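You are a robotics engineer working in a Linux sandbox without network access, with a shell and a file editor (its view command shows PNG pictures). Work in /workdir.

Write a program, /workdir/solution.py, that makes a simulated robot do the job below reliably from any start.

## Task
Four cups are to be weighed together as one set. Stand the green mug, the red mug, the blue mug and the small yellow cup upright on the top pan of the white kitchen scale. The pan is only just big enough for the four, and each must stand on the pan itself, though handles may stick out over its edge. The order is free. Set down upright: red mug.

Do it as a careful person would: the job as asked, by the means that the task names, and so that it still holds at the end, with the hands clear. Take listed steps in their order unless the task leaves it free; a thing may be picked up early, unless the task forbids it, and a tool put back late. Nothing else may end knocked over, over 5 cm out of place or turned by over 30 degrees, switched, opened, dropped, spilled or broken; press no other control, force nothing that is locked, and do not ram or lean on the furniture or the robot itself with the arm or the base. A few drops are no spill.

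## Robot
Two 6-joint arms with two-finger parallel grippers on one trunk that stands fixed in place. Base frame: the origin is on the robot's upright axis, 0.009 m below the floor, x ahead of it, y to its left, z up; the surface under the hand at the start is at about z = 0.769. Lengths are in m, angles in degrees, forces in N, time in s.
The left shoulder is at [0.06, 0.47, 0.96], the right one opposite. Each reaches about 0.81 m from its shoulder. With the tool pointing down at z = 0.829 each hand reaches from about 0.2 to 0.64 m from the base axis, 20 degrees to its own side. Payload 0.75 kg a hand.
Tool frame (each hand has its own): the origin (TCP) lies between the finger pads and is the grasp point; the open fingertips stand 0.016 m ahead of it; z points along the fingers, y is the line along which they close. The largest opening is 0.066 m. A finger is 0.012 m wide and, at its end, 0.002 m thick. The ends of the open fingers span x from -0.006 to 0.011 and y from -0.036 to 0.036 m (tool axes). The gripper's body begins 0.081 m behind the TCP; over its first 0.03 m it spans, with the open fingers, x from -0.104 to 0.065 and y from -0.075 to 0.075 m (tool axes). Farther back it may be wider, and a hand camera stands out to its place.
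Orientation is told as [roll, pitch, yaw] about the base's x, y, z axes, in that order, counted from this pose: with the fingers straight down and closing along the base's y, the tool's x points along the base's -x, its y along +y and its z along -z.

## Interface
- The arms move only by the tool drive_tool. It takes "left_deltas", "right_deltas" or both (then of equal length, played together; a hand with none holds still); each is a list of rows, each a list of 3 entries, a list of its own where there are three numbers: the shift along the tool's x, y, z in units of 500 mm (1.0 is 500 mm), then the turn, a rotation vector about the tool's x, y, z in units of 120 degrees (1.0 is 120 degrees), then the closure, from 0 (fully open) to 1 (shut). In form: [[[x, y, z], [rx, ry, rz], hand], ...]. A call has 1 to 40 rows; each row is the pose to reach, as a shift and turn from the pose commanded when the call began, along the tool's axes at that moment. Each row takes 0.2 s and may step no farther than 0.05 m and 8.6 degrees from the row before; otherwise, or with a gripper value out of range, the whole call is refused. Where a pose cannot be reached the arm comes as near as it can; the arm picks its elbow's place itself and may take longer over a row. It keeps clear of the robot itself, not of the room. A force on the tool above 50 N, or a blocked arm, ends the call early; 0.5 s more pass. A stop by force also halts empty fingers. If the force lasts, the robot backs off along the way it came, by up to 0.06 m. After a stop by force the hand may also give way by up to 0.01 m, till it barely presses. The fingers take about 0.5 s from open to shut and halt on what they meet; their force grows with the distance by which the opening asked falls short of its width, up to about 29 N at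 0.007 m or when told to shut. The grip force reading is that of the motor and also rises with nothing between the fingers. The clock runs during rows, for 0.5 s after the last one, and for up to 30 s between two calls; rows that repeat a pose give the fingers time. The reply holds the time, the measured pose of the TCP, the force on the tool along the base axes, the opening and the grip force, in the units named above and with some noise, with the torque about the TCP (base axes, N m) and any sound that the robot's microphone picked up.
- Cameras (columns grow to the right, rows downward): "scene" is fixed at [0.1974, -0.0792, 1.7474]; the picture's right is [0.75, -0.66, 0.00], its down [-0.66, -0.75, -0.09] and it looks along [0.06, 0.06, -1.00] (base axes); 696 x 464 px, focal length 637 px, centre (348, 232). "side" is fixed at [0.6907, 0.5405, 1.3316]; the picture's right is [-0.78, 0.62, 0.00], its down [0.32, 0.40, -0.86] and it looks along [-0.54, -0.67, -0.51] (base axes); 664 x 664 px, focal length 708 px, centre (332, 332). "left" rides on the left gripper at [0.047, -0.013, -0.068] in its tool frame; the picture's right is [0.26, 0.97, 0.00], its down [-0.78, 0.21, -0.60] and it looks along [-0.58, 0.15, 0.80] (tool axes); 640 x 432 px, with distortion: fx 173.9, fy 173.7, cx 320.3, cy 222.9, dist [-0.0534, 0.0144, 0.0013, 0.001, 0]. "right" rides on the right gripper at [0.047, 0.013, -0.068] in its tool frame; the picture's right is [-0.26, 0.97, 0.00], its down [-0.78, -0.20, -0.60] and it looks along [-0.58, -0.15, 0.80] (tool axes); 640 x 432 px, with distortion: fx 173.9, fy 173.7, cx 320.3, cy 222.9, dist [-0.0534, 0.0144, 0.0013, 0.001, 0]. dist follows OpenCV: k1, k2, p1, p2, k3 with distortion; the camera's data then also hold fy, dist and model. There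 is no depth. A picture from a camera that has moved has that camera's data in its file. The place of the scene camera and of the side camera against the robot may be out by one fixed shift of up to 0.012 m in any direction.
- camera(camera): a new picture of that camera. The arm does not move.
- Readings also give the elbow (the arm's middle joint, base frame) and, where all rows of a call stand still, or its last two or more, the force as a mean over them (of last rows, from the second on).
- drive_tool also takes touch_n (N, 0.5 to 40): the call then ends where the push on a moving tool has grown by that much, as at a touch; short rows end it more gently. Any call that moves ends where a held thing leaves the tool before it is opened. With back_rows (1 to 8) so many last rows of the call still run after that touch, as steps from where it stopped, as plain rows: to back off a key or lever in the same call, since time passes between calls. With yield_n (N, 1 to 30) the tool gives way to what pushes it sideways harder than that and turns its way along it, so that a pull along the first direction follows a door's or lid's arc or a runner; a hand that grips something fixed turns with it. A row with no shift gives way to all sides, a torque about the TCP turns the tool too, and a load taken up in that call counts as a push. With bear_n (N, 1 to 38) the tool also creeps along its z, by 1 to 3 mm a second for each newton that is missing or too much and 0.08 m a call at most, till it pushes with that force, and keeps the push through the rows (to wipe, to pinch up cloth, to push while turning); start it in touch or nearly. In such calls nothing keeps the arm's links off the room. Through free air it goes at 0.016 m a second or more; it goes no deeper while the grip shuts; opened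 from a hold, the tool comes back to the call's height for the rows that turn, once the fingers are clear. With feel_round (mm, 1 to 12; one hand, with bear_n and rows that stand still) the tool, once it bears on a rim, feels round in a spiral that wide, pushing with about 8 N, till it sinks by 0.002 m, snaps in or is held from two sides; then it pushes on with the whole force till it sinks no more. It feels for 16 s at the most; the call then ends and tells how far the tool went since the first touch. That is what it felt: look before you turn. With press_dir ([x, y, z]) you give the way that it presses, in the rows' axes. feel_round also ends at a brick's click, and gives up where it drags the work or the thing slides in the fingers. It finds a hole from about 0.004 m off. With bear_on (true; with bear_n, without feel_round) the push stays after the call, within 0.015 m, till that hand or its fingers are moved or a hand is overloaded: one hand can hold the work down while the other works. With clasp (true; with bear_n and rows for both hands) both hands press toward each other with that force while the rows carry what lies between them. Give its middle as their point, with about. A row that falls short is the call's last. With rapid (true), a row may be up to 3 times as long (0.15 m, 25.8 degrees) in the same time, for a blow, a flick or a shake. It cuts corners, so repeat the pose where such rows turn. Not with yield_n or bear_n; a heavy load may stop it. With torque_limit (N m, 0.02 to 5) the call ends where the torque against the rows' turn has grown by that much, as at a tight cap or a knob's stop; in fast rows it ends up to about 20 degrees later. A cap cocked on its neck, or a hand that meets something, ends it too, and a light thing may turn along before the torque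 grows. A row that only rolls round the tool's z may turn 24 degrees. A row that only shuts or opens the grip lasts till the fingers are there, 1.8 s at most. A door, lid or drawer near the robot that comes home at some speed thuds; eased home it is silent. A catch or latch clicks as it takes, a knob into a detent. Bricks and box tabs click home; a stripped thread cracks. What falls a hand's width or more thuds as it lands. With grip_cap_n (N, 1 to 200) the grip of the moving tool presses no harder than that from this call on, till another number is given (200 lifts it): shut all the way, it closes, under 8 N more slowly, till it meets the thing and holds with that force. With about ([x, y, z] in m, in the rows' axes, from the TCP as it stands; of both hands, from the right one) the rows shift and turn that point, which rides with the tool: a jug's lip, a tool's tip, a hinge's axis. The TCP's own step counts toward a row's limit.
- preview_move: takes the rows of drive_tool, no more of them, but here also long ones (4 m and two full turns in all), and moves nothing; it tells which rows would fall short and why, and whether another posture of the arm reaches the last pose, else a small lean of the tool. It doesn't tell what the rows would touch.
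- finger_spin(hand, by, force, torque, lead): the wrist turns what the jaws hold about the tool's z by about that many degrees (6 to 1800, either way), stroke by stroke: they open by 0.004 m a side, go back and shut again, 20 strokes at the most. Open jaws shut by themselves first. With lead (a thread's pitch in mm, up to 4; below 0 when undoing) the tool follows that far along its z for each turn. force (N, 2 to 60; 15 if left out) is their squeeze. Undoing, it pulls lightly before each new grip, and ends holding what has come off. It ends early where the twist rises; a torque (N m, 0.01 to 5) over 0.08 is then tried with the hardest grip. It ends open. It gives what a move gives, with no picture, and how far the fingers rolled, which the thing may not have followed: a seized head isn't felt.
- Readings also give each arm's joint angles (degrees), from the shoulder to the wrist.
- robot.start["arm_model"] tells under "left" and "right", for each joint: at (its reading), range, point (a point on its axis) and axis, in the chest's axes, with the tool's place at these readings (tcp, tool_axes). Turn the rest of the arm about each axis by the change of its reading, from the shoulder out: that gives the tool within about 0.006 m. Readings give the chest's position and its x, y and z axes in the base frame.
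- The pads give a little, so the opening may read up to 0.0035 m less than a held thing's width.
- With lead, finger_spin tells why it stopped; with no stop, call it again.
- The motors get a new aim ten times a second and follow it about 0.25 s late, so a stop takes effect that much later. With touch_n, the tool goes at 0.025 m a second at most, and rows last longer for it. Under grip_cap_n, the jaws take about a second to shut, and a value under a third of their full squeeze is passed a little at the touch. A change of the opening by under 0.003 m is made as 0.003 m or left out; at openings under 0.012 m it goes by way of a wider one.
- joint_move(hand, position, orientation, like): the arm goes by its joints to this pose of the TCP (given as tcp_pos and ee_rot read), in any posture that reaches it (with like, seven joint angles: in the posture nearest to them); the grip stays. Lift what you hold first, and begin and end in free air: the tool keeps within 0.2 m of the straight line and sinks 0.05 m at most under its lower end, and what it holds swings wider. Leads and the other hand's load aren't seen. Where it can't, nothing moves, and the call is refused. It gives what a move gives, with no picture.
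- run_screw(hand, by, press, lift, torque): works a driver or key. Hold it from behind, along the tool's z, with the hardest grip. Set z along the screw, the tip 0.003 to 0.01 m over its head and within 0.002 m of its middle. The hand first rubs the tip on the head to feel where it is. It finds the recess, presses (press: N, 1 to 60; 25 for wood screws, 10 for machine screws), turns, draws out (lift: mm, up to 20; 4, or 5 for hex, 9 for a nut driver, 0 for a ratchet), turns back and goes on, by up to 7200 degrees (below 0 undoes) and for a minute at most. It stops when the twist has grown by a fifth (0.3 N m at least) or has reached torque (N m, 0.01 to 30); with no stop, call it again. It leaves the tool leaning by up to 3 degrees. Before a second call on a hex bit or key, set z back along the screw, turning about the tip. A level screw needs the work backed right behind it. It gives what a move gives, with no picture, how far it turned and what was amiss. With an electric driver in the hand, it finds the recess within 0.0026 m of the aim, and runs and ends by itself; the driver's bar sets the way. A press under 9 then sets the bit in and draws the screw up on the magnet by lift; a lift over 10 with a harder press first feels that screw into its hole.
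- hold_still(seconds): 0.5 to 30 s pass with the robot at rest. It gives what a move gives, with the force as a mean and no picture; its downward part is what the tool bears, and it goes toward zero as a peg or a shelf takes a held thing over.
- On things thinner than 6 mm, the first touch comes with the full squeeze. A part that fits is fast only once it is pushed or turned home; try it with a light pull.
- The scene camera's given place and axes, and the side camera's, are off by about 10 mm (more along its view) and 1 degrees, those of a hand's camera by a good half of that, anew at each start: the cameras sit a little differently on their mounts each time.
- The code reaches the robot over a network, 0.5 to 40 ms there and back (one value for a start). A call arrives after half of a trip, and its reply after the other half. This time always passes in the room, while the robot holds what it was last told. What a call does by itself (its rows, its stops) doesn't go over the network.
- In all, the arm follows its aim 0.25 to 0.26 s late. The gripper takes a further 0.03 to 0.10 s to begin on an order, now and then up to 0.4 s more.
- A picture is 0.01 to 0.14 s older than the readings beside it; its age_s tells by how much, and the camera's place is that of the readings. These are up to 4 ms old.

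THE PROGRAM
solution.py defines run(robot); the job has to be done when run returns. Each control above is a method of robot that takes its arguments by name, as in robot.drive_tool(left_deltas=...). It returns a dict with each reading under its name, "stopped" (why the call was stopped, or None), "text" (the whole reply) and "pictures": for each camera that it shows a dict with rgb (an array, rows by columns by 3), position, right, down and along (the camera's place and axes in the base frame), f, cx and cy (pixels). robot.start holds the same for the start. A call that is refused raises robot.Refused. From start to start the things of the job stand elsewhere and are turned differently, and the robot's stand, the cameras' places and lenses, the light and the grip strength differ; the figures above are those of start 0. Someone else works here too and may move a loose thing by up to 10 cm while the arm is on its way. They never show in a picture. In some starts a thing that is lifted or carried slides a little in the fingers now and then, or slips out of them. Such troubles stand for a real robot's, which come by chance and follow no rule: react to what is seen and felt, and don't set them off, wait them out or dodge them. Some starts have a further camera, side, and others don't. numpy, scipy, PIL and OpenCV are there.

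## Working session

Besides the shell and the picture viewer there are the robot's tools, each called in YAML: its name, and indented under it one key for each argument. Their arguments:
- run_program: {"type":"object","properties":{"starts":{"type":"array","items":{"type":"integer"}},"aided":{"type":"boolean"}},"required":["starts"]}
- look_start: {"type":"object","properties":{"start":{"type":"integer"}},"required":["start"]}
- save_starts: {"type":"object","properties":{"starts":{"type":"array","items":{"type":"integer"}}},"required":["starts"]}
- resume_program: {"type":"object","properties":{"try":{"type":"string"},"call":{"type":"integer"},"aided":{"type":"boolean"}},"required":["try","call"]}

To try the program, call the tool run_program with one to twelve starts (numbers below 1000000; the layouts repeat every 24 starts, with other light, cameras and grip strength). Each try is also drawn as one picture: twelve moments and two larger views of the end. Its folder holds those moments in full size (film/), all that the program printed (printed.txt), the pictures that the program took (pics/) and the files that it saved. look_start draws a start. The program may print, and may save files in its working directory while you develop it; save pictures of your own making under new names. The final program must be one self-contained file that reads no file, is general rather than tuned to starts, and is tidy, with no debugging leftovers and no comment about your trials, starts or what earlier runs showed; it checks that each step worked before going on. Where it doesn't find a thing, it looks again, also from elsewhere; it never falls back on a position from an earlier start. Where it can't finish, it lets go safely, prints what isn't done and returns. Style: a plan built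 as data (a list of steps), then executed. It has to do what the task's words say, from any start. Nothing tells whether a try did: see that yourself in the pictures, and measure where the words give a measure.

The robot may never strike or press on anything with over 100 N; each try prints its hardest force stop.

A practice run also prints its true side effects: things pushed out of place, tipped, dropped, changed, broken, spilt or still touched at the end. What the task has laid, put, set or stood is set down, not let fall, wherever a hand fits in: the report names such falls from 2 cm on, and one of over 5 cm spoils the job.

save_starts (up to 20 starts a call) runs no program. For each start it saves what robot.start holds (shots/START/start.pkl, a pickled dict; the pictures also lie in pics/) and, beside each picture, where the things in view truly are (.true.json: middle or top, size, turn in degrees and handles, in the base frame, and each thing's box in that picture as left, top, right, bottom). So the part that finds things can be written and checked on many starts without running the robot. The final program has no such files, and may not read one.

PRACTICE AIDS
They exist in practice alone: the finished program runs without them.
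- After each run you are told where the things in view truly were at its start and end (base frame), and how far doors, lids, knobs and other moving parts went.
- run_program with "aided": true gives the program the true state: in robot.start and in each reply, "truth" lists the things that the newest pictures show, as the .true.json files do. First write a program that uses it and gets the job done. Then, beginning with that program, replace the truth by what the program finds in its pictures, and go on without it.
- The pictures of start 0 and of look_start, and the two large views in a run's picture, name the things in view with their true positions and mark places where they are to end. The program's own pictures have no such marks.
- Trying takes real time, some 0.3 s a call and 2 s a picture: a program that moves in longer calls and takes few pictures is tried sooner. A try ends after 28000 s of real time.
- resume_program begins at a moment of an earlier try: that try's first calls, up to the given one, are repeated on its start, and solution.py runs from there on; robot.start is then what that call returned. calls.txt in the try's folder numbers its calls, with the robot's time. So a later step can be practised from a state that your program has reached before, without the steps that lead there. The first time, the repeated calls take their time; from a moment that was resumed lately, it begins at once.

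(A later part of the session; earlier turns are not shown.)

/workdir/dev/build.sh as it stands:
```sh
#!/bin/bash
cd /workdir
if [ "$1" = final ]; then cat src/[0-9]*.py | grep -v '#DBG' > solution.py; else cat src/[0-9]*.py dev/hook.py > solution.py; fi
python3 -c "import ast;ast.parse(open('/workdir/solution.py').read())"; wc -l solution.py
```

```bash
cd /workdir && cat src/80_plan.py
```

```text
# ----------------------------------------------------------------------------------------------
# Planning: which cup goes to which corner of the pan, in which hand, by which grasp and way
# ----------------------------------------------------------------------------------------------

CUP_GAP = 0.003                     # between two mugs on the pan
CORNERS = [PAN_MIDDLE + (MUG.top_radius + CUP_GAP / 2) * np.array(signs) for signs in ((1, 1), (1, -1), (-1, 1), (-1, -1))]
EDGE_TOLERANCE = 0.006              # so much nearer to the pan's edge a mug still stands wholly on it
GRASP_OPENING = 0.040
CARRY_LEVEL = PLATE_TOP + 0.027     # of a carried cup's foot over the table: low, yet clear of the scale if it sags
HIGH_LEVEL = PLATE_TOP + MUG.height + 0.025
HANDLE_BOX = np.array([[0.037, -HANDLE_RADIUS, 0.018], [0.078, HANDLE_RADIUS, 0.090]])
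HOPELESS = 1000.0                   # cost of what cannot be done


def hand_points(opening):
    """Points on the fingers, the camera and the front of the gripper's body."""
    fingers = [(np.interp(z, FINGER_Z, edge), side * (opening / 2 + out * np.interp(z, FINGER_Z, FINGER_THICK)), z)
               for z in (0.016, 0.0, -0.02, -0.04, -0.06) for edge in (FINGER_X_LOW, FINGER_X_HIGH)
               for side in (-1, 1) for out in (0, 1)]
    camera = itertools.product((0.035, 0.065), (-0.03, 0, 0.03), (-0.064,))
    body = itertools.product(np.linspace(-0.104, 0.065, 6), np.linspace(-0.075, 0.075, 5), (-0.081,))
    return np.array([*fingers, *camera, *body])


def handle_points(shape):
    return (HANDLE + [HANDLE_RADIUS, 0, 0])[2:-2] if shape.is_mug else np.zeros((1, 3))


def cup_points(shape):
    rings = [shape.radius_at(z) * spokes(around(20)) + z * UP for z in np.array([0, 0.5, 1]) * shape.height]
    return np.vstack([*rings, handle_points(shape)])


def spread_out(poses, points):
    """The points in each of a stack of poses."""
    return np.einsum("...ij,nj->...ni", poses[..., :3, :3], points, optimize=True) + poses[..., None, :3, 3]


@dataclass
class Obstacle:
    shape: CupShape
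    pose: np.ndarray
    has_handle: bool

    def gap(self, points):
        own = apply(inverse(self.pose), points)
        over = own[..., 2] - self.shape.height
        beside = np.hypot(own[..., 0], own[..., 1]) - self.shape.radius_at(np.minimum(own[..., 2], self.shape.height))
        gap = np.hypot(np.maximum(over, 0), np.maximum(beside, 0)) + np.minimum(np.maximum(over, beside), 0)
        return np.minimum(gap, box_gap(HANDLE_BOX, own)) if self.has_handle else gap


def standing(world, cups):
    return [Obstacle(CUPS[cup], world.pose(cup), CUPS[cup].is_mug) for cup in cups]


def clearance(points, obstacles):
    """Least distance of each set of points from the obstacles and from the robot's own trunk."""
    return np.min([box_gap(TRUNK, points).min(-1)] + [obstacle.gap(points).min(-1) for obstacle in obstacles], 0)


def gap_cost(gap, wanted=0.018):
    return (np.maximum(wanted - gap, 0) / 0.008) ** 2 + HOPELESS * (gap < 0.001)


def reach_cost(room):
    return (np.maximum(14 * DEG - room, 0) / (8 * DEG)) ** 2 + HOPELESS * (room < 0)


def corner_pose(world, corner, yaw=0.0):
    """Pose of a cup in a corner of the pan; yaw counts from the direction away from the pan's middle."""
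    x, y = CORNERS[corner] - PAN_MIDDLE
    return world.pose("scale") @ flat_frame(*CORNERS[corner], PLATE_TOP, np.arctan2(y, x) + yaw)


def off_plate(world, poses):
    """How far outside the edge of the scale's plate these poses lie; below zero they are over it."""
    return box_gap(np.array([-PLATE_HALF, PLATE_HALF]), (inverse(world.pose("scale")) @ poses)[..., :2, 3])


def spacing(cup, other):
    """Distance between the axes of two cups that just touch."""
    height = min(CUPS[cup].height, CUPS[other].height)
    return CUPS[cup].radius_at(height) + CUPS[other].radius_at(height)


def in_corner(world, pose, corner):
    own = (inverse(world.pose("scale")) @ pose)[:2, 3]
    outward = (own - CORNERS[corner]) * np.sign(CORNERS[corner] - PAN_MIDDLE)
    return -0.015 < outward.min() and outward.max() < EDGE_TOLERANCE


def corners_taken(world):
    """The cups that stand on the pan and leave room for those still to come, with their corners."""
    on_pan = {cup: corner for cup in CUPS for corner in range(len(CORNERS))
              if {"scale", cup} <= world.found and not world.holds(cup) and in_corner(world, world.pose(cup), corner)}
    to_come = [(cup, corner_pose(world, corner)) for cup in CUPS for corner in range(len(CORNERS))
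               if on_pan and cup not in on_pan and corner not in on_pan.values()]
    return {cup: corner for cup, corner in on_pan.items()
            if all(level_distance(pose, world.pose(cup)) > spacing(cup, other) - 0.001 for other, pose in to_come)}


def rim_grasp(shape, azimuth, side, lean):
    """Tool pose in a cup's frame that pinches the wall under the rim, the pads flat on it."""
    outward = spokes(np.array(azimuth))
    z = -(np.cos(shape.taper) * UP + np.sin(shape.taper) * outward)
    y = side * (np.cos(shape.taper) * outward - np.sin(shape.taper) * UP)
    level = shape.height - shape.grip_depth
    return frame(np.array([np.cross(y, z), y, z]).T @ rot_y(-lean),
                 (shape.radius_at(level) - shape.wall / 2) * outward + level * UP)


@dataclass
class Transfer:
    """How one cup gets to its corner."""
    cup: str
    corner: int
    hand: str
    grasp: np.ndarray       # the tool's pose in the cup's frame
    yaw: float              # of the cup in its corner
    source: np.ndarray      # the cup's pose when this was planned
    cost: float


def repeat_cost(tools, failed):
    """Cost of each of these tool poses for being like a grasp that has gone wrong more than once."""
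    alike = sum(np.linalg.norm((tools - transfer.source @ transfer.grasp)[:, :3, :3], axis=(1, 2)) < 1 for transfer in failed)
    return 4 * np.maximum(alike - 1, 0)


def view_cost(shape, eyes):
    """Cost of these places of a hand's camera, in the held cup's frame, for a poor view of its wall."""
    out = np.hypot(eyes[:, 0], eyes[:, 1]) - shape.radius_at(shape.height / 2)
    slant = np.arctan2(out, eyes[:, 2] - shape.height / 2) - shape.taper
    cost = (np.maximum(25 * DEG - slant, 0) / (4 * DEG)) ** 2
    if shape.is_mug:
        cost += (np.maximum(70 * DEG - np.abs(np.arctan2(eyes[:, 1], eyes[:, 0])), 0) / (30 * DEG)) ** 2
    return cost


def best_transfers(world, cup, corners, taken, failed):
    """For each of the free corners, listed in the order in which they get filled, the cheapest transfer there."""
    shape, source = CUPS[cup], world.pose(cup)
    choices = np.array(list(itertools.product(around(24), (-1, 1), np.arange(-15, 36, 10) * DEG)))
    grasps = np.array([rim_grasp(shape, *choice) for choice in choices])
    yaws = np.arange(-90, 91, 15) * DEG if shape.is_mug else around(24)
    fingers = hand_points(GRASP_OPENING)
    later = {corner: Obstacle(MUG, corner_pose(world, corner), False) for corner in corners}
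    others = standing(world, [other for other in CUPS if other != cup])
    around_source = others + [mug for mug in later.values() if len(corners) > 1 and mug.gap(source[:3, 3]) > 0.04]
    pick_cost = ((choices[:, 2] - shape.best_lean) / (20 * DEG)) ** 2
    pick_cost += gap_cost(clearance(spread_out(source @ grasps, fingers), around_source))
    pick_cost += repeat_cost(source @ grasps, [transfer for transfer in failed if transfer.cup == cup])
    if shape.is_mug:
        pick_cost += gap_cost(box_gap(HANDLE_BOX, spread_out(grasps, hand_points(0.01))).min(-1), 0.014)
    transfers = {}
    for rank, corner in enumerate(corners):
        targets = np.array([corner_pose(world, corner, yaw) for yaw in yaws])
        tools = targets[:, None] @ grasps
        cost = pick_cost + gap_cost(clearance(spread_out(tools, fingers),
                                              standing(world, taken) + [later[earlier] for earlier in corners[:rank]]))
        if shape.is_mug:
            neighbours = standing(world, taken) + [mug for other, mug in later.items() if other != corner]
            handle_gap = clearance(spread_out(targets, handle_points(shape)), neighbours) - HANDLE_RADIUS
            cost += (gap_cost(handle_gap) + (yaws / (50 * DEG)) ** 2)[:, None]
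        options = []
        for hand in HANDS:
            ends = [[joints_for(hand, raised(poses, dz)) for dz in (0, 0.07)] for poses in (source @ grasps, tools)]
            total = cost + sum(reach_cost(np.minimum(joint_room(low), joint_room(high))) for low, high in ends)
            total += view_cost(shape, (grasps @ world.mount(hand))[:, :3, 3])
            total += ((ends[0][0] - ends[1][0])[..., 5] / (150 * DEG)) ** 2
            i, j = np.unravel_index(np.argmin(total), total.shape)
            options.append(Transfer(cup, corner, hand, grasps[j], yaws[i], source, total[i, j]))
        transfers[corner] = min(options, key=lambda option: option.cost)
    return transfers


def find_way(load, hand, grasp, goal, obstacles):
    """Level poses that lead a gripped cup to the goal (None if the arm has no way), and whether they keep clear."""
    start, points = load.pose, np.vstack([cup_points(load.shape), apply(grasp, hand_points(0.005))])
    a, b, s = start[:3, 3], goal[:3, 3], np.linspace(0, 1, 31)[:, None]
    lead_outs = [a + (b - a) / 3, *(a + 0.09 * spokes(around(8)))]
    lead_ins = [b + (a - b) / 3, *(b + 0.08 * spokes(around(12))), *(b + 0.16 * spokes(around(12)))]
    curves = np.array([(1 - s) ** 3 * a + 3 * s * (1 - s) * ((1 - s) * first + s * second) + s ** 3 * b
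                       for first in lead_outs for second in lead_ins])
    curves[..., 2] = b[2]
    length = np.linalg.norm(np.diff(curves, axis=1), axis=2).sum(1)
    from_ends = np.minimum(*(np.linalg.norm((curves - end)[..., :2], axis=2) for end in (a, b)))
    beyond = np.linalg.norm(curves[..., :2], axis=2).max(1) - max(np.linalg.norm(a[:2]), np.linalg.norm(b[:2]))
    shortest, ways = wrap(yaw_of(goal) - yaw_of(start)), [(np.inf, None, False)]
    for turn, (begin, end) in itertools.product((shortest, shortest - 2 * np.pi * np.sign(shortest)),
                                                ((0, 0.85), (0, 0.4), (0.4, 0.85))):
        yaws = yaw_of(start) + turn * np.clip((s[:, 0] - begin) / (end - begin), 0, 1)
        poses = np.tile(np.array([flat_frame(0, 0, 0, yaw) for yaw in yaws]), (len(curves), 1, 1, 1))
        poses[..., :3, 3] = curves
        joints = joints_for(hand, poses @ grasp)
        room = joint_room(joints).min(1) + 5 * DEG
        fit = np.flatnonzero((room > 0) & (np.abs(np.diff(joints, axis=1)).max((1, 2)) < 60 * DEG))
        if len(fit):
            gaps = clearance(spread_out(poses[fit], points), obstacles)
            lack = np.maximum(np.minimum(0.002 + 0.5 * from_ends[fit], 0.025) - gaps, 0).max(1)
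            cost = 5 * length[fit] + (lack / 0.005) ** 2 + 100 * np.maximum(beyond[fit], 0) + reach_cost(room[fit])
            best = np.argmin(cost)
            ways.append((cost[best] + 0.1 * abs(turn) / (end - begin), poses[fit[best]], lack[best] < 0.013))
    return min(ways, key=lambda way: way[0])[1:]


def crowding(world, transfers):
    """Cost of an order of transfers: how long their straight ways are and how near they pass other cups."""
    places, cost = {cup: world.pose(cup)[:2, 3] for cup in CUPS}, 0.0
    for transfer in transfers:
        start, end = places.pop(transfer.cup), corner_pose(world, transfer.corner)[:2, 3]
        gaps = np.linalg.norm(np.linspace(start, end, 15)[:, None] - list(places.values()), axis=2)
        gaps -= [spacing(transfer.cup, other) for other in places]
        cost += 4 * np.linalg.norm(end - start) + 60 * max(0, -gaps.min()) + HOPELESS * (gaps[-1].min() < -0.003)
        places[transfer.cup] = end
    return cost


def go_low(world, transfers):
    """Whether each cup in turn can be carried to its corner without being lifted over another."""
    cups = dict(zip(CUPS, standing(world, CUPS)))
    for transfer in transfers:
        load, goal = cups.pop(transfer.cup), corner_pose(world, transfer.corner, transfer.yaw)
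        if not find_way(load, transfer.hand, transfer.grasp, raised(goal, CARRY_LEVEL - PLATE_TOP), cups.values())[1]:
            return False
        cups[transfer.cup] = replace(load, pose=goal)
    return True


def filling_orders(world, cups, corners):
    """Orders in which to fill these corners: those far from the robot first; or, where two of the cups crowd
    one corner, first those that a single cup already stands in."""
    poses = {corner: corner_pose(world, corner) for corner in corners}
    crowd = {corner: sum(level_distance(pose, world.pose(cup)) < 2 * MUG.top_radius for cup in cups)
             for corner, pose in poses.items()}
    far_first = sorted(corners, key=lambda corner: -np.linalg.norm(poses[corner][:2, 3]))
    yield far_first
    if any(count > 1 for count in crowd.values()):
        yield sorted(far_first, key=lambda corner: crowd[corner] or np.inf)


def choose_transfers(world, failed):
    """The best set of transfers that fills the free corners."""
    taken, sets = corners_taken(world), []
    cups = [cup for cup in CUPS if cup not in taken]
    for corners in filling_orders(world, cups, set(range(len(CORNERS))) - set(taken.values())):
        options = {cup: best_transfers(world, cup, corners, taken, failed) for cup in cups}
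        sets += [[options[cup][corner] for cup, corner in zip(order, corners)] for order in itertools.permutations(cups)]
    costs = [sum(transfer.cost for transfer in transfers) + crowding(world, transfers) for transfers in sets]
    good = [sets[k] for k in np.argsort(costs)[:4] if costs[k] < min(costs) + 6]
    return next((transfers for transfers in good if go_low(world, transfers)), good[0])
```

```bash
cd /workdir && cat src/90_job.py dev/hook.py
```

```text
# ----------------------------------------------------------------------------------------------
# The job
# ----------------------------------------------------------------------------------------------

ACTIONS = ("approach", "grip", "lift", "carry", "set_down", "release", "check")
MOST_PLANS, MOST_LEGS = 14, 4
CLEAR_LEVEL = 0.175         # of the grasp point over the table, where a hand is clear of all cups
STAND_OFF = 0.03            # how far from its corner a carried cup halts for a look
EMPTY_OPENING = 0.0012      # shut fingers read less than this with nothing between them


@dataclass
class Step:
    action: str
    transfer: Transfer


def make_plan(world, failed):
    """The steps that bring the cups which are not yet on the pan there."""
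    return [Step(action, transfer) for transfer in choose_transfers(world, failed) for action in ACTIONS]


def mismatch(a, b, height, weight_of_z=1.0):
    """How far apart two poses put the ends of an upright of this height."""
    ends = [0 * UP, height * UP]
    return np.linalg.norm((apply(a, ends) - apply(b, ends)) * (1, 1, weight_of_z), axis=1).max()


def bearing(hand, point):
    x, y = np.asarray(point)[:2] - SHOULDER[hand][:2]
    return np.arctan2(y, x)


def nearest_hand(point):
    return min(HANDS, key=lambda hand: np.linalg.norm(point - SHOULDER[hand][:2]))


def facing_out(hand, azimuth, distance, height, lean=0.0):
    """Tool pose this far from the shoulder, with the fingers down and the camera looking away from it."""
    at = SHOULDER[hand] * (1, 1, 0) + distance * spokes(np.array(azimuth)) + height * UP
    return frame(rot_z(azimuth) @ FINGERS_DOWN @ rot_y(-lean), at)


class Job:
    def __init__(self, robot):
        self.robot, self.world = robot, World(robot.start)
        self.arms = {hand: Arm(robot, self.world, hand) for hand in HANDS}
        self.aligned = set()        # hands whose camera has seen the scale
        self.unseen = set()         # things that the latest survey did not find
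        self.failed = []            # transfers that were broken off
        for hand in HANDS:
            find_mount(self.world, View(hand, robot.start["pictures"][hand]))
        view = View("scene", robot.start["pictures"]["scene"])
        score, place = find_slab(self.world, view, "scale")
        camera = view.told_pose
        looked_at = camera[:3, 3] + camera[:3, 2] * (TABLE_HEIGHT - camera[2, 3]) / camera[2, 2]
        self.first_guess = np.array(place[:2] if score > SURE_FIND["scale"] else looked_at[:2])

    # Looking

    @property
    def middle(self):
        return self.world["scale"][:2] if "scale" in self.world.found else self.first_guess

    def look(self, camera):
        picture = self.robot.camera(camera=camera)["pictures"][camera]
        view = View(camera, picture, self.arms[camera].opening if camera in HANDS else FULL_OPENING)
        if camera in HANDS:
            self.world.arm_moved(camera, joints_for(camera, view.told_pose @ inverse(self.world.told_mount[camera])))
        confirmed = take_in(self.world, view)
        if camera in HANDS and "scale" in confirmed:
            self.aligned.add(camera)
        return confirmed

    def look_over(self, hand, point, turn=0.0):
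        """Holds a hand's camera high over the table with this point in view, and looks."""
        arm = self.arms[hand]
        distance = np.clip(np.linalg.norm(point - SHOULDER[hand][:2]) - 0.08, 0.27, 0.48)
        pose = facing_out(hand, bearing(hand, point), distance, self.world["table"][0] + 0.23, -12 * DEG)
        self.make_room_for(hand)
        arm.set_opening(FULL_OPENING)
        arm.swing(arm.readings_for(pose @ frame(rot_z(turn))))
        return self.look(hand)

    def search_over(self, point, turn=0.0):
        self.unseen -= self.look_over(nearest_hand(point), point, turn)

    def inspect(self, name):
        """Looks from several sides at where a thing is believed to be, till it shows, and its handle too."""
        for beyond, turn in ((0.1, 0), (0, 70 * DEG), (0, -70 * DEG)):
            if name in self.unseen | self.world.handle_unseen:
                point = self.world[name][:2]
                self.search_over(point + beyond * unit(point - SHOULDER[nearest_hand(point)][:2]), turn)

    def survey(self):
        """Makes sure of the scale and of every cup: from the scene camera, else from the hands' cameras."""
        for hand in HANDS:
            self.park(hand)
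        self.unseen = {"scale", *CUPS} - self.look("scene")
        for name in sorted(self.unseen & self.world.found):
            self.inspect(name)
        ahead = unit(self.middle)
        for along, across in ((-0.12, 0), (-0.15, 0.2), (-0.15, -0.2), (0.05, 0.25), (0.05, -0.25), (0.1, 0)):
            if self.unseen:
                self.search_over(self.middle + along * ahead + across * ahead[::-1] * (-1, 1))
        for name in sorted(self.world.handle_unseen):
            self.inspect(name)
        for hand in HANDS:
            self.park(hand)
        if self.unseen:
            raise Trouble("cannot see: " + ", ".join(sorted(self.unseen)))

    # Keeping the hands out of the way

    def rise(self, hand):
        """Lifts an empty hand straight up until it is clear of the cups."""
        arm = self.arms[hand]
        lack = self.world["table"][0] + CLEAR_LEVEL - arm.pose[2, 3]
        if lack > 0.01:
            arm.move(raised(arm.pose, lack), CAREFUL, free=False)
        arm.regain_aim()

    def park(self, hand):
        arm, outward = self.arms[hand], np.sign(SHOULDER[hand][1])
        azimuth = outward * np.clip(outward * bearing(hand, self.middle) + 80 * DEG, 0, 100 * DEG)
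        joints = joints_for(hand, facing_out(hand, azimuth, 0.27, 1.1))
        if np.abs(joints - arm.joints).max() > 8 * DEG:
            self.rise(hand)
            arm.swing(joints)

    def make_room_for(self, hand):
        self.park(HANDS[1 - HANDS.index(hand)])

    # Taking a cup

    def grasp_pose(self, transfer):
        """Where the tool has to be to grip the cup, which must still stand as the plan took it to."""
        pose, shape = self.world.pose(transfer.cup), CUPS[transfer.cup]
        turned = shape.is_mug and abs(wrap(yaw_of(pose) - yaw_of(transfer.source))) > 15 * DEG
        if turned or level_distance(pose, transfer.source) > 0.025:
            raise Trouble(f"the {transfer.cup} cup has been moved")
        return frame(transfer.source[:3, :3], pose[:3, 3]) @ transfer.grasp

    def see_cup(self, transfer):
        if transfer.cup not in self.look(transfer.hand):
            raise Trouble(f"the {transfer.hand} hand does not see the {transfer.cup} cup")

    def bring_hand(self, transfer, height, tolerance, pace):
        """Steers the open hand by its camera to this height over the grasp."""
        arm = self.arms[transfer.hand]
        for _ in range(4):
            arm.move(raised(self.grasp_pose(transfer), height), pace)
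            self.see_cup(transfer)
            off = mismatch(arm.pose, raised(self.grasp_pose(transfer), height), 0.016)
            if off < tolerance:
                return
        if off > 0.006:
            raise Trouble(f"the {transfer.hand} hand does not settle at the {transfer.cup} cup")

    def approach(self, transfer):
        hand, arm = transfer.hand, self.arms[transfer.hand]
        self.make_room_for(hand)
        if hand not in self.aligned and "scale" not in self.look_over(hand, self.middle):
            raise Trouble(f"the {hand} hand does not see the scale")
        pose = self.grasp_pose(transfer)
        arm.swing(arm.readings_for(raised(pose, self.world["table"][0] + CLEAR_LEVEL - pose[2, 3])))
        self.look(hand)
        arm.set_opening(GRASP_OPENING)
        self.bring_hand(transfer, CUPS[transfer.cup].grip_depth + FINGER_Z[-1] + 0.015, 0.005, CAREFUL)

    def grip(self, transfer):
        arm = self.arms[transfer.hand]
        self.bring_hand(transfer, 0.0, 0.002, CAREFUL)
        arm.set_opening(0.0, CUPS[transfer.cup].grip_force)
        if arm.opening > CUPS[transfer.cup].wall + 0.008:
            raise Trouble(f"the fingers did not shut on the wall of the {transfer.cup} cup")
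        self.world.take_hold(transfer.cup, transfer.hand)
        self.check_hold()

    # Holding a cup

    @property
    def held_pose(self):
        return self.world.pose(self.world.hold.cup)

    @property
    def grasp(self):
        """The tool's pose in the held cup's frame."""
        return inverse(self.held_pose) @ self.world.tool(self.world.hold.hand)

    @property
    def carrier(self):
        return self.arms[self.world.hold.hand]

    def check_hold(self):
        """Makes sure that the cup's wall is still between the fingers: by sight, else by their opening.
        Tells whether the cup was seen."""
        cup, hand = self.world.hold.cup, self.world.hold.hand
        seen = cup in self.look(hand) or cup in self.look(hand)
        x, y, z = self.grasp[:3, 3]
        in_place = z < CUPS[cup].height + FINGER_Z[-1] and abs(np.hypot(x, y) - CUPS[cup].radius_at(z)) < 0.012
        if not (seen and in_place) and self.carrier.opening < EMPTY_OPENING:
            self.world.let_go(0.015)
            raise Trouble(f"the {cup} cup is no longer in the hand")
        return seen and in_place

    def move_cup(self, pose, pace):
        self.carrier.move(pose @ self.grasp, pace)
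        return self.check_hold()

    def at_level(self, pose, level):
        """A cup's pose, set upright with its foot this far over the table."""
        return flat_frame(*pose[:2, 3], self.world["table"][0] + level, yaw_of(pose))

    def clear_of_others(self, pose):
        """A place for the held cup, shifted as far as the other cups need."""
        cup, pose = self.world.hold.cup, pose.copy()
        for other in 3 * [other for other in CUPS if other != cup]:
            away = (pose - self.world.pose(other))[:2, 3]
            pose[:2, 3] += unit(away) * max(0, spacing(cup, other) + 0.8 * CUP_GAP - np.linalg.norm(away))
        return pose

    def spot(self, transfer):
        pose = self.clear_of_others(corner_pose(self.world, transfer.corner, transfer.yaw))
        if not in_corner(self.world, pose, transfer.corner):
            raise Trouble(f"the place for the {transfer.cup} cup is not free")
        return pose

    def bring_cup(self, transfer, height, tolerance):
        """Steers the held cup by the hand's camera to this height over its spot."""
        for _ in range(5):
            if not self.move_cup(raised(self.spot(transfer), height), GENTLE):
                raise Trouble(f"the {transfer.cup} cup cannot be made out in the hand")
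            if "scale" in self.world.missing:
                raise Trouble("the scale is not where it was")
            off = mismatch(self.held_pose, raised(self.spot(transfer), height), CUPS[transfer.cup].height, 0.5)
            if off < tolerance:
                return
        if off > EDGE_TOLERANCE:
            raise Trouble(f"the {transfer.cup} cup does not settle over its place")

    def insist_on_firm_hold(self):
        cup = self.world.hold.cup
        if self.grasp[2, 3] > CUPS[cup].height - CUPS[cup].grip_depth + 0.009:
            raise Trouble(f"the {cup} cup has slid in the fingers")

    def lift(self, transfer):
        if not self.move_cup(self.at_level(self.held_pose, CARRY_LEVEL), CAREFUL):
            raise Trouble(f"the {transfer.cup} cup cannot be made out in the hand")
        self.insist_on_firm_hold()

    def next_leg(self, way):
        """The part of a way up to the next halt for a look: before the scale's edge, or before the end."""
        gone = np.cumsum(np.linalg.norm(np.diff(way[:, :3, 3], axis=0, prepend=way[:1, :3, 3]), axis=1))
        near_plate = off_plate(self.world, way) < MUG.top_radius + 0.008
        halts = gone > gone[-1] - STAND_OFF
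        if (gone[~near_plate] > STAND_OFF).any() and not near_plate[0]:
            halts |= near_plate
        return way[:np.argmax(halts)]

    def way_to(self, goal):
        """The level and the way for the held cup; low, unless other cups bar the way."""
        hold = self.world.hold
        load, *obstacles = standing(self.world, sorted(CUPS, key=lambda cup: cup != hold.cup))
        for level in (CARRY_LEVEL, HIGH_LEVEL):
            way, clear = find_way(load, hold.hand, self.grasp, self.at_level(goal, level), obstacles)
            if clear:
                break
        if way is None:
            raise Trouble(f"the {hold.hand} arm cannot take the {hold.cup} cup to its place")
        return level, way

    def go_one_leg(self, goal):
        """Carries the held cup toward a goal as far as the next halt. Gives the level that it went at."""
        level, way = self.way_to(goal)
        if abs(self.held_pose[2, 3] - way[0, 2, 3]) > 0.008:
            self.move_cup(way[0], CAREFUL)
        leg = self.next_leg(way)
        if len(leg) > 1:
            self.carrier.follow(paced(leg @ self.grasp, CAREFUL))
            self.check_hold()
        return level

    def is_near(self, goal):
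        return level_distance(self.held_pose, goal) < 1.8 * STAND_OFF

    def carry(self, transfer):
        self.look("scene")
        for _ in range(MOST_LEGS):
            level = self.go_one_leg(self.spot(transfer))
            if self.is_near(self.spot(transfer)):
                for height in np.arange(level - PLATE_TOP - 0.008, 0.012, -0.03):
                    self.bring_cup(transfer, height, 0.004)
                return
            self.insist_on_firm_hold()
        raise Trouble(f"the {transfer.cup} cup does not get to its place")

    def foot_gap(self):
        """Height of the held cup's lowest point over what is under it."""
        pose = self.held_pose
        ground = self.world["table"][0] + self.world.ground_at(pose[:2, 3])
        return pose[2, 3] - CUPS[self.world.hold.cup].base_radius * np.sin(tilt_of(pose)) - ground

    def touch_down(self):
        """Lowers the held cup until its foot bears."""
        for _ in range(4):
            before = self.foot_gap()
            self.carrier.move(raised(self.carrier.pose, -max(before, 0) - 0.002), GENTLE, free=False)
            self.check_hold()
            if self.foot_gap() < 0.0015 or before - 0.001 < self.foot_gap() < 0.004:
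                return
        if self.foot_gap() > 0.012:
            raise Trouble(f"the {self.world.hold.cup} cup does not come down")

    def set_down(self, transfer):
        self.bring_cup(transfer, 0.008, 0.0018)
        self.touch_down()

    def release(self, transfer):
        self.carrier.set_opening(GRASP_OPENING)
        self.world.let_go(0.002)
        self.look(transfer.hand)
        self.rise(transfer.hand)
        self.look(transfer.hand)

    def check(self, transfer):
        self.survey()
        if corners_taken(self.world).get(transfer.cup) != transfer.corner:
            raise Trouble(f"the {transfer.cup} cup does not stand in its corner")

    # The plan as a whole

    def execute(self, plan):
        for step in plan:
            try:
                getattr(self, step.action)(step.transfer)
            except (Trouble, self.robot.Refused):
                self.failed.append(step.transfer)
                raise

    def can_rest_at(self, pose):
        """Whether the held cup would stand on even ground here, clear of the other cups and the tare button."""
        cup, outside = self.world.hold.cup, off_plate(self.world, pose)
        points = np.vstack([cup_points(CUPS[cup]), apply(self.grasp, hand_points(GRASP_OPENING))])
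        button = self.world.pose("scale") @ flat_frame(*TARE_BUTTON, 0, 0)
        return ((outside > MUG.top_radius or outside < -0.03) and level_distance(pose, button) > 0.055
                and clearance(apply(pose, points), standing(self.world, set(CUPS) - {cup})) > 0)

    def put_aside(self):
        """Sets a cup that is still held after trouble down: where it is, if it can, else where it came from."""
        if self.world.hold:
            self.check_hold()
            goal = self.at_level(self.held_pose, self.world.ground_at(self.held_pose[:2, 3]))
            if not self.can_rest_at(goal):
                goal = self.clear_of_others(self.failed[-1].source)
                for _ in range(MOST_LEGS):
                    level = self.go_one_leg(goal)
                    if self.is_near(goal):
                        break
                self.move_cup(self.at_level(goal, level), GENTLE)
            if self.foot_gap() > 0.012 or tilt_of(self.held_pose) > 2 * DEG:
                self.move_cup(raised(goal, 0.006), GENTLE)
            self.put_down_here()

    def put_down_here(self):
        if self.world.hold:
            self.touch_down()
            self.release(self.failed[-1])

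    def clear_hands(self):
        for hand, arm in self.arms.items():
            if arm.closure > 0.5:
                arm.set_opening(GRASP_OPENING)
            self.rise(hand)
            self.park(hand)

    def give_up(self):
        """Lets go as safely as it still can, and tells what is not done."""
        for measure in (self.put_aside, self.put_down_here, self.clear_hands):
            try:
                measure()
            except (Trouble, self.robot.Refused) as trouble:
                print("While letting go:", trouble)
        undone = set(CUPS) - (set(corners_taken(self.world)) - self.unseen)
        print("Not done. Not seen standing on the pan:", ", ".join(sorted(undone or CUPS)))


def run(robot):
    job = Job(robot)
    for _ in range(MOST_PLANS):
        try:
            job.put_aside()
            job.clear_hands()
            job.survey()
            job.execute(make_plan(job.world, job.failed))
            if len(corners_taken(job.world)) == len(CUPS):
                print("All four cups stand on the pan.")
                return
        except (Trouble, robot.Refused) as trouble:
            print("Planning anew:", trouble)
    job.give_up()

# ---- development hook ----
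import pickle as _pk, time as _tm, sys as _sys
_LOG=open('trace.txt','w',buffering=1); _N=[0]; _SNAP=[]
def _p(*a): print(*a,file=_LOG)
np.set_printoptions(linewidth=200,precision=1,suppress=True)
def _draw(view,dbg,sc=1.5):
    im=cv2.resize((255*(view.rgb[:,:,::-1]/255)**.8).astype(np.uint8),None,fx=sc,fy=sc,interpolation=cv2.INTER_CUBIC)
    for name,kind,px,n,off,q in dbg:
        for p,o,qq in zip(px,off,q):
            c=(0,0,255) if qq<=.25 else (0,255,255) if abs(o)>1.6 else (255,0,255) if kind!='grid' else (255,255,255)
            cv2.circle(im,tuple(int(v) for v in np.round(((p+.5)*sc-.5)*16)),16,c,-1,cv2.LINE_AA,4)
    return im
_take=take_in
def take_in(world,view):
    _N[0]+=1; pre=_pk.dumps({k:v for k,v in world.__dict__.items() if k not in('debug','hold')}); hold=world.hold and (world.hold.cup,world.hold.hand,world.hold.pose)
    t0=world.tool(view.camera) if view.camera in HANDS else None
    r=_take(world,view)
    _pk.dump(dict(world=pre,hold=hold,camera=view.camera,opening=view.opening,pic=_LAST['pic'],truth=_LAST['truth']),open(f'v{_N[0]:03d}.pkl','wb'))
    world.debug=[]; m=world.match(view,world.found,0*world.spread,3,True); sup=''
    if m:
        on=(m[2]>.25)&(np.abs(m[0])<np.hypot(1.6,m[4])); sup=' '.join(f'{k[0].upper() if k in HANDS else k[0]}{(m[5]==k).sum()}:{on[m[5]==k].mean():.1f}' for k in sorted(set(m[5].tolist())))
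    cv2.imwrite(f'v{_N[0]:03d}.jpg',_draw(view,world.debug))
    txt=f"  v{_N[0]} {view.camera[0]} [{sup}] miss={''.join(k[0] for k in world.missing)}"
    if t0 is not None: txt+=f" dT={1e3*(world.tool(view.camera)-t0)[:3,3]}"
    if world.hold:
        c=world.pose(world.hold.cup); txt+=f" held={world['held']*[1e3,1e3,1e3,57,57,57]} tilt={tilt_of(c)/DEG:.1f} sc={1e3*(inverse(world.pose('scale'))@c)[:3,3]-[0,18,21]}"
        tr=_LAST['truth']
        if tr:
            sc=[t for t in tr if t['name']=='kitchen scale pan']; cs=[t for t in tr if 'mug' in t['name'] or t['name']=='weighing cup']
            if sc and cs:
                def ax(t):
                    a=np.radians(t['yaw']); return np.array(t['centre'][:2])-(0.018*np.array([np.cos(a),np.sin(a)]) if 'mug' in t['name'] else 0)
                rel=[(rot_z(-np.radians(sc[0]['yaw']))[:2,:2]@(ax(t)-sc[0]['top'][:2]),t) for t in cs]; me=(inverse(world.pose('scale'))@c)[:2,3]-[0,.018]
                p,t=min(rel,key=lambda r:np.linalg.norm(r[0]-me)); txt+=f" true={1e3*np.append(p,t['foot_top_z'][0]-sc[0]['top'][2])} {t['tilt']}"
    _p(txt); return r
_LAST={}
_fj=Arm.follow_joints
def _fj2(self,path,free=True):
    q0=self.joints.copy(); g=np.array(path)[-1]
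    try: _fj(self,path,free)
    finally: _p(f"  mv {self.hand[0]} n{len(path)} dq={(g-q0)/DEG} miss={np.round((self.joints-g)/DEG,2).tolist()} {1e3*(tool_pose(self.hand,self.joints)-tool_pose(self.hand,g))[:3,3]} op={self.opening} t={self.reply['t']}")
Arm.follow_joints=_fj2
def _wrap(n):
    f=getattr(Job,n)
    def g(self,*a):
        _p(n,*( [a[0].cup,a[0].corner,a[0].hand,round(a[0].cost,1)] if a and isinstance(a[0],Transfer) else []))
        try: return f(self,*a)
        except Trouble as e: _p('TROUBLE',e); raise
    setattr(Job,n,g)
for _n in (*ACTIONS,'survey','put_aside','clear_hands','give_up'): _wrap(_n)
class _R:
    def __init__(s,r): s.r=r; s.start=r.start; s.Refused=r.Refused
    def camera(s,camera):
        r=s.r.camera(camera=camera); _LAST.update(pic=r['pictures'][camera],truth=r.get('truth')); return r
    def __getattr__(s,n):
        def f(**k):
            r=getattr(s.r,n)(**k)
            extra=[x for x in r if not x.startswith(('left_','right_','chest')) and x not in('t','stopped','text','pictures','truth') and 'joints allow' not in x]
            if r.get('stopped') or extra: _p('  REPLY',r.get('stopped'),[(x,r[x]) for x in extra])
            return r
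        return f
_run=run
def run(robot):
    _run(_R(robot))
```

```bash
cd /workdir && dev/build.sh && cat dev/sm.py dev/sl.py && ls runs | tail -30 && ls shots | wc -l && cat shots/3/pics/*scene*.true.json | head -c 2500
```

```text
1821 solution.py
"""summary of runs from the traces: sm.py 'runs/009*'"""
import re,glob,sys,pickle,numpy as np
sys.path.insert(0,'dev')
for d in sorted(glob.glob(sys.argv[1]),key=lambda d:(d.split('_')[0],int(d.split('start')[1]))):
    try: L=open(d+'/trace.txt').read().split('\n')
    except OSError: continue
    fs=sorted(glob.glob(d+'/v*.pkl')); tr=pickle.load(open(fs[-1],'rb'))['truth'] or []
    seen={}
    for f in fs:
        for t in pickle.load(open(f,'rb'))['truth'] or []:
            if t['name']=='kitchen scale pan': sc=t
    out=[]
    for t in tr:
        if 'mug' in t['name'] or t['name']=='weighing cup':
            a=np.radians(t['yaw']); p=np.array(t['centre'][:2])-(0.018*np.array([np.cos(a),np.sin(a)]) if 'mug' in t['name'] else 0)-sc['top'][:2]
            a=np.radians(sc['yaw']); out.append(f"({1e3*(p[0]*np.cos(a)+p[1]*np.sin(a)):.0f},{1e3*(-p[0]*np.sin(a)+p[1]*np.cos(a)):.0f},{1e3*(t['foot_top_z'][0]-sc['top'][2]):.0f}|{t['tilt']}){t['name'][0]}")
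    ops=[float(m[1]) for l,n in zip(L,L[1:]) if l.startswith('lift') for m in [re.search(r'op=(\S+)',n)] if m]
    print(d[5:],len(fs),'looks',' '.join(out),'op',[round(o*1e3,1) for o in ops],'cost',[l.split()[-1] for l in L if l.startswith('approach')])
"""slides: jumps of the held state"""
import re,glob,sys,numpy as np
np.set_printoptions(precision=0,suppress=True)
for f in sorted(sum((glob.glob(p+'/trace.txt') for p in sys.argv[1].split(',')),[])):
    prev=None
    for l in open(f):
        if not l.startswith(' '):
            w=l.split()
            if w[0]=='grip': prev=None
            if w[0]!='TROUBLE': step=' '.join(w[:2])
            if 'left the tool' in l: print(f.split('/')[1],step,'OUT')
        m=re.search(r'(v\d+) [lr] .*held=\[(.*?)\].*sc=\[(.*?)\](.*)',l)
        if m:
            h=np.array(m[2].split(),float)
            if prev is not None and (abs(h-prev)[:3].max()>2.5 or abs(h-prev)[3:5].max()>2.5): print(f.split('/')[1],step,m[1],h-prev,'est z',m[3].split()[2],m[4])
            prev=h
011_start21
011_start22
011_start23
011_start24
011_start26
011_start28
011_start30
011_start35
011_start40
011_start44
011_start45
011_start47
012_start25
012_start27
012_start28
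012_start29
012_start31
012_start4
013_start27
013_start32
013_start33
013_start34
013_start36
013_start37
013_start38
013_start39
013_start41
013_start42
013_start43
013_start46
40
{"time_s": 0.0, "things": [{"name": "weighing cup", "centre": [0.266, 0.03, 0.779], "size": [0.074, 0.072, 0.05], "yaw": -84.0, "tilt": 0, "foot_top_z": [0.754, 0.804], "box": [286, 195, 327, 237]}, {"name": "kitchen scale pan", "top": [0.426, -0.004, 0.775], "size": [0.146, 0.14], "yaw": 6.0}, {"name": "rinsing mug", "centre": [0.292, -0.134, 0.801], "size": [0.116, 0.078, 0.095], "yaw": -83.0, "tilt": 0, "foot_top_z": [0.754, 0.849], "handles": [[0.299, -0.187, 0.809]], "box": [328, 116, 376, 179]}, {"name": "mug", "centre": [0.3, -0.276, 0.801], "size": [0.116, 0.078, 0.095], "yaw": -84.0, "tilt": 0, "foot_top_z": [0.754, 0.849], "handles": [[0.306, -0.329, 0.809]], "box": [376, 63, 421, 127]}, {"name": "mug", "centre": [0.247, 0.197, 0.801], "size": [0.116, 0.078, 0.095], "yaw": 96.0, "tilt": 0, "foot_top_z": [0.754, 0.849], "handles": [[0.241, 0.251, 0.809]], "box": [223, 253, 280, 319]}, {"name": "kitchen scale tare button", "centre": [0.492, -0.101, 0.776], "handles": [[0.492, -0.101, 0.777]], "moves": "slides", "axis": [0.0, 0.0, -1.0], "now": -0.0, "shut_open": [0.0, 0.002], "box": [265, 96, 275, 104]}, {"name": "kitchen scale", "centre": [0.428, -0.022, 0.766], "size": [0.17, 0.22, 0.018], "yaw": 6.0, "tilt": 0, "foot_top_z": [0.757, 0.775], "box": [203, 88, 330, 212]}, {"name": "green bowl", "centre": [0.615, -0.121, 0.787], "size": [0.152, 0.152, 0.061], "yaw": -84.0, "tilt": 0, "foot_top_z": [0.757, 0.817], "box": [191, 13, 268, 89]}, {"name": "white bowl", "centre": [0.615, 0.135, 0.787], "size": [0.151, 0.151, 0.061], "yaw": -84.0, "tilt": 0, "foot_top_z": [0.757, 0.817], "box":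 [90, 110, 115, 169]}, {"name": "cutting mat", "centre": [0.561, 0.003, 0.755], "size": [0.6, 0.45, 0.003], "yaw": -84.0, "tilt": 0, "foot_top_z": [0.754, 0.757], "box": [26, 0, 385, 304]}, {"name": "plastic lump", "centre": [0.584, 0.025, 0.762], "corners": [[0.633, 0.026, 0.76], [0.552, 0.046, 0.76], [0.547, 0.003, 0.761], [0.633, 0.017, 0.76]], "top_z": 0.77, "box": [181, 101, 211, 134]}, {"name": "ball-ended modelling tool", "centre": [0.682, -0.234, 0.761], "size": [0.139, 0.01, 0.009], "yaw": 24.0, "tilt": 0, "foot_top_z": [0.757, 0.766], "box": [221, 1, 282, 20]}, {"name": "ceramic tile", "centre": [0.62, -0.392, 0.757], "size": [0.15, 0.15, 0.007], "yaw": -79.0, "tilt": 0, "foot_top_z": [0.754, 0.761], "box": [323, 0, 349, 22]}]}
```

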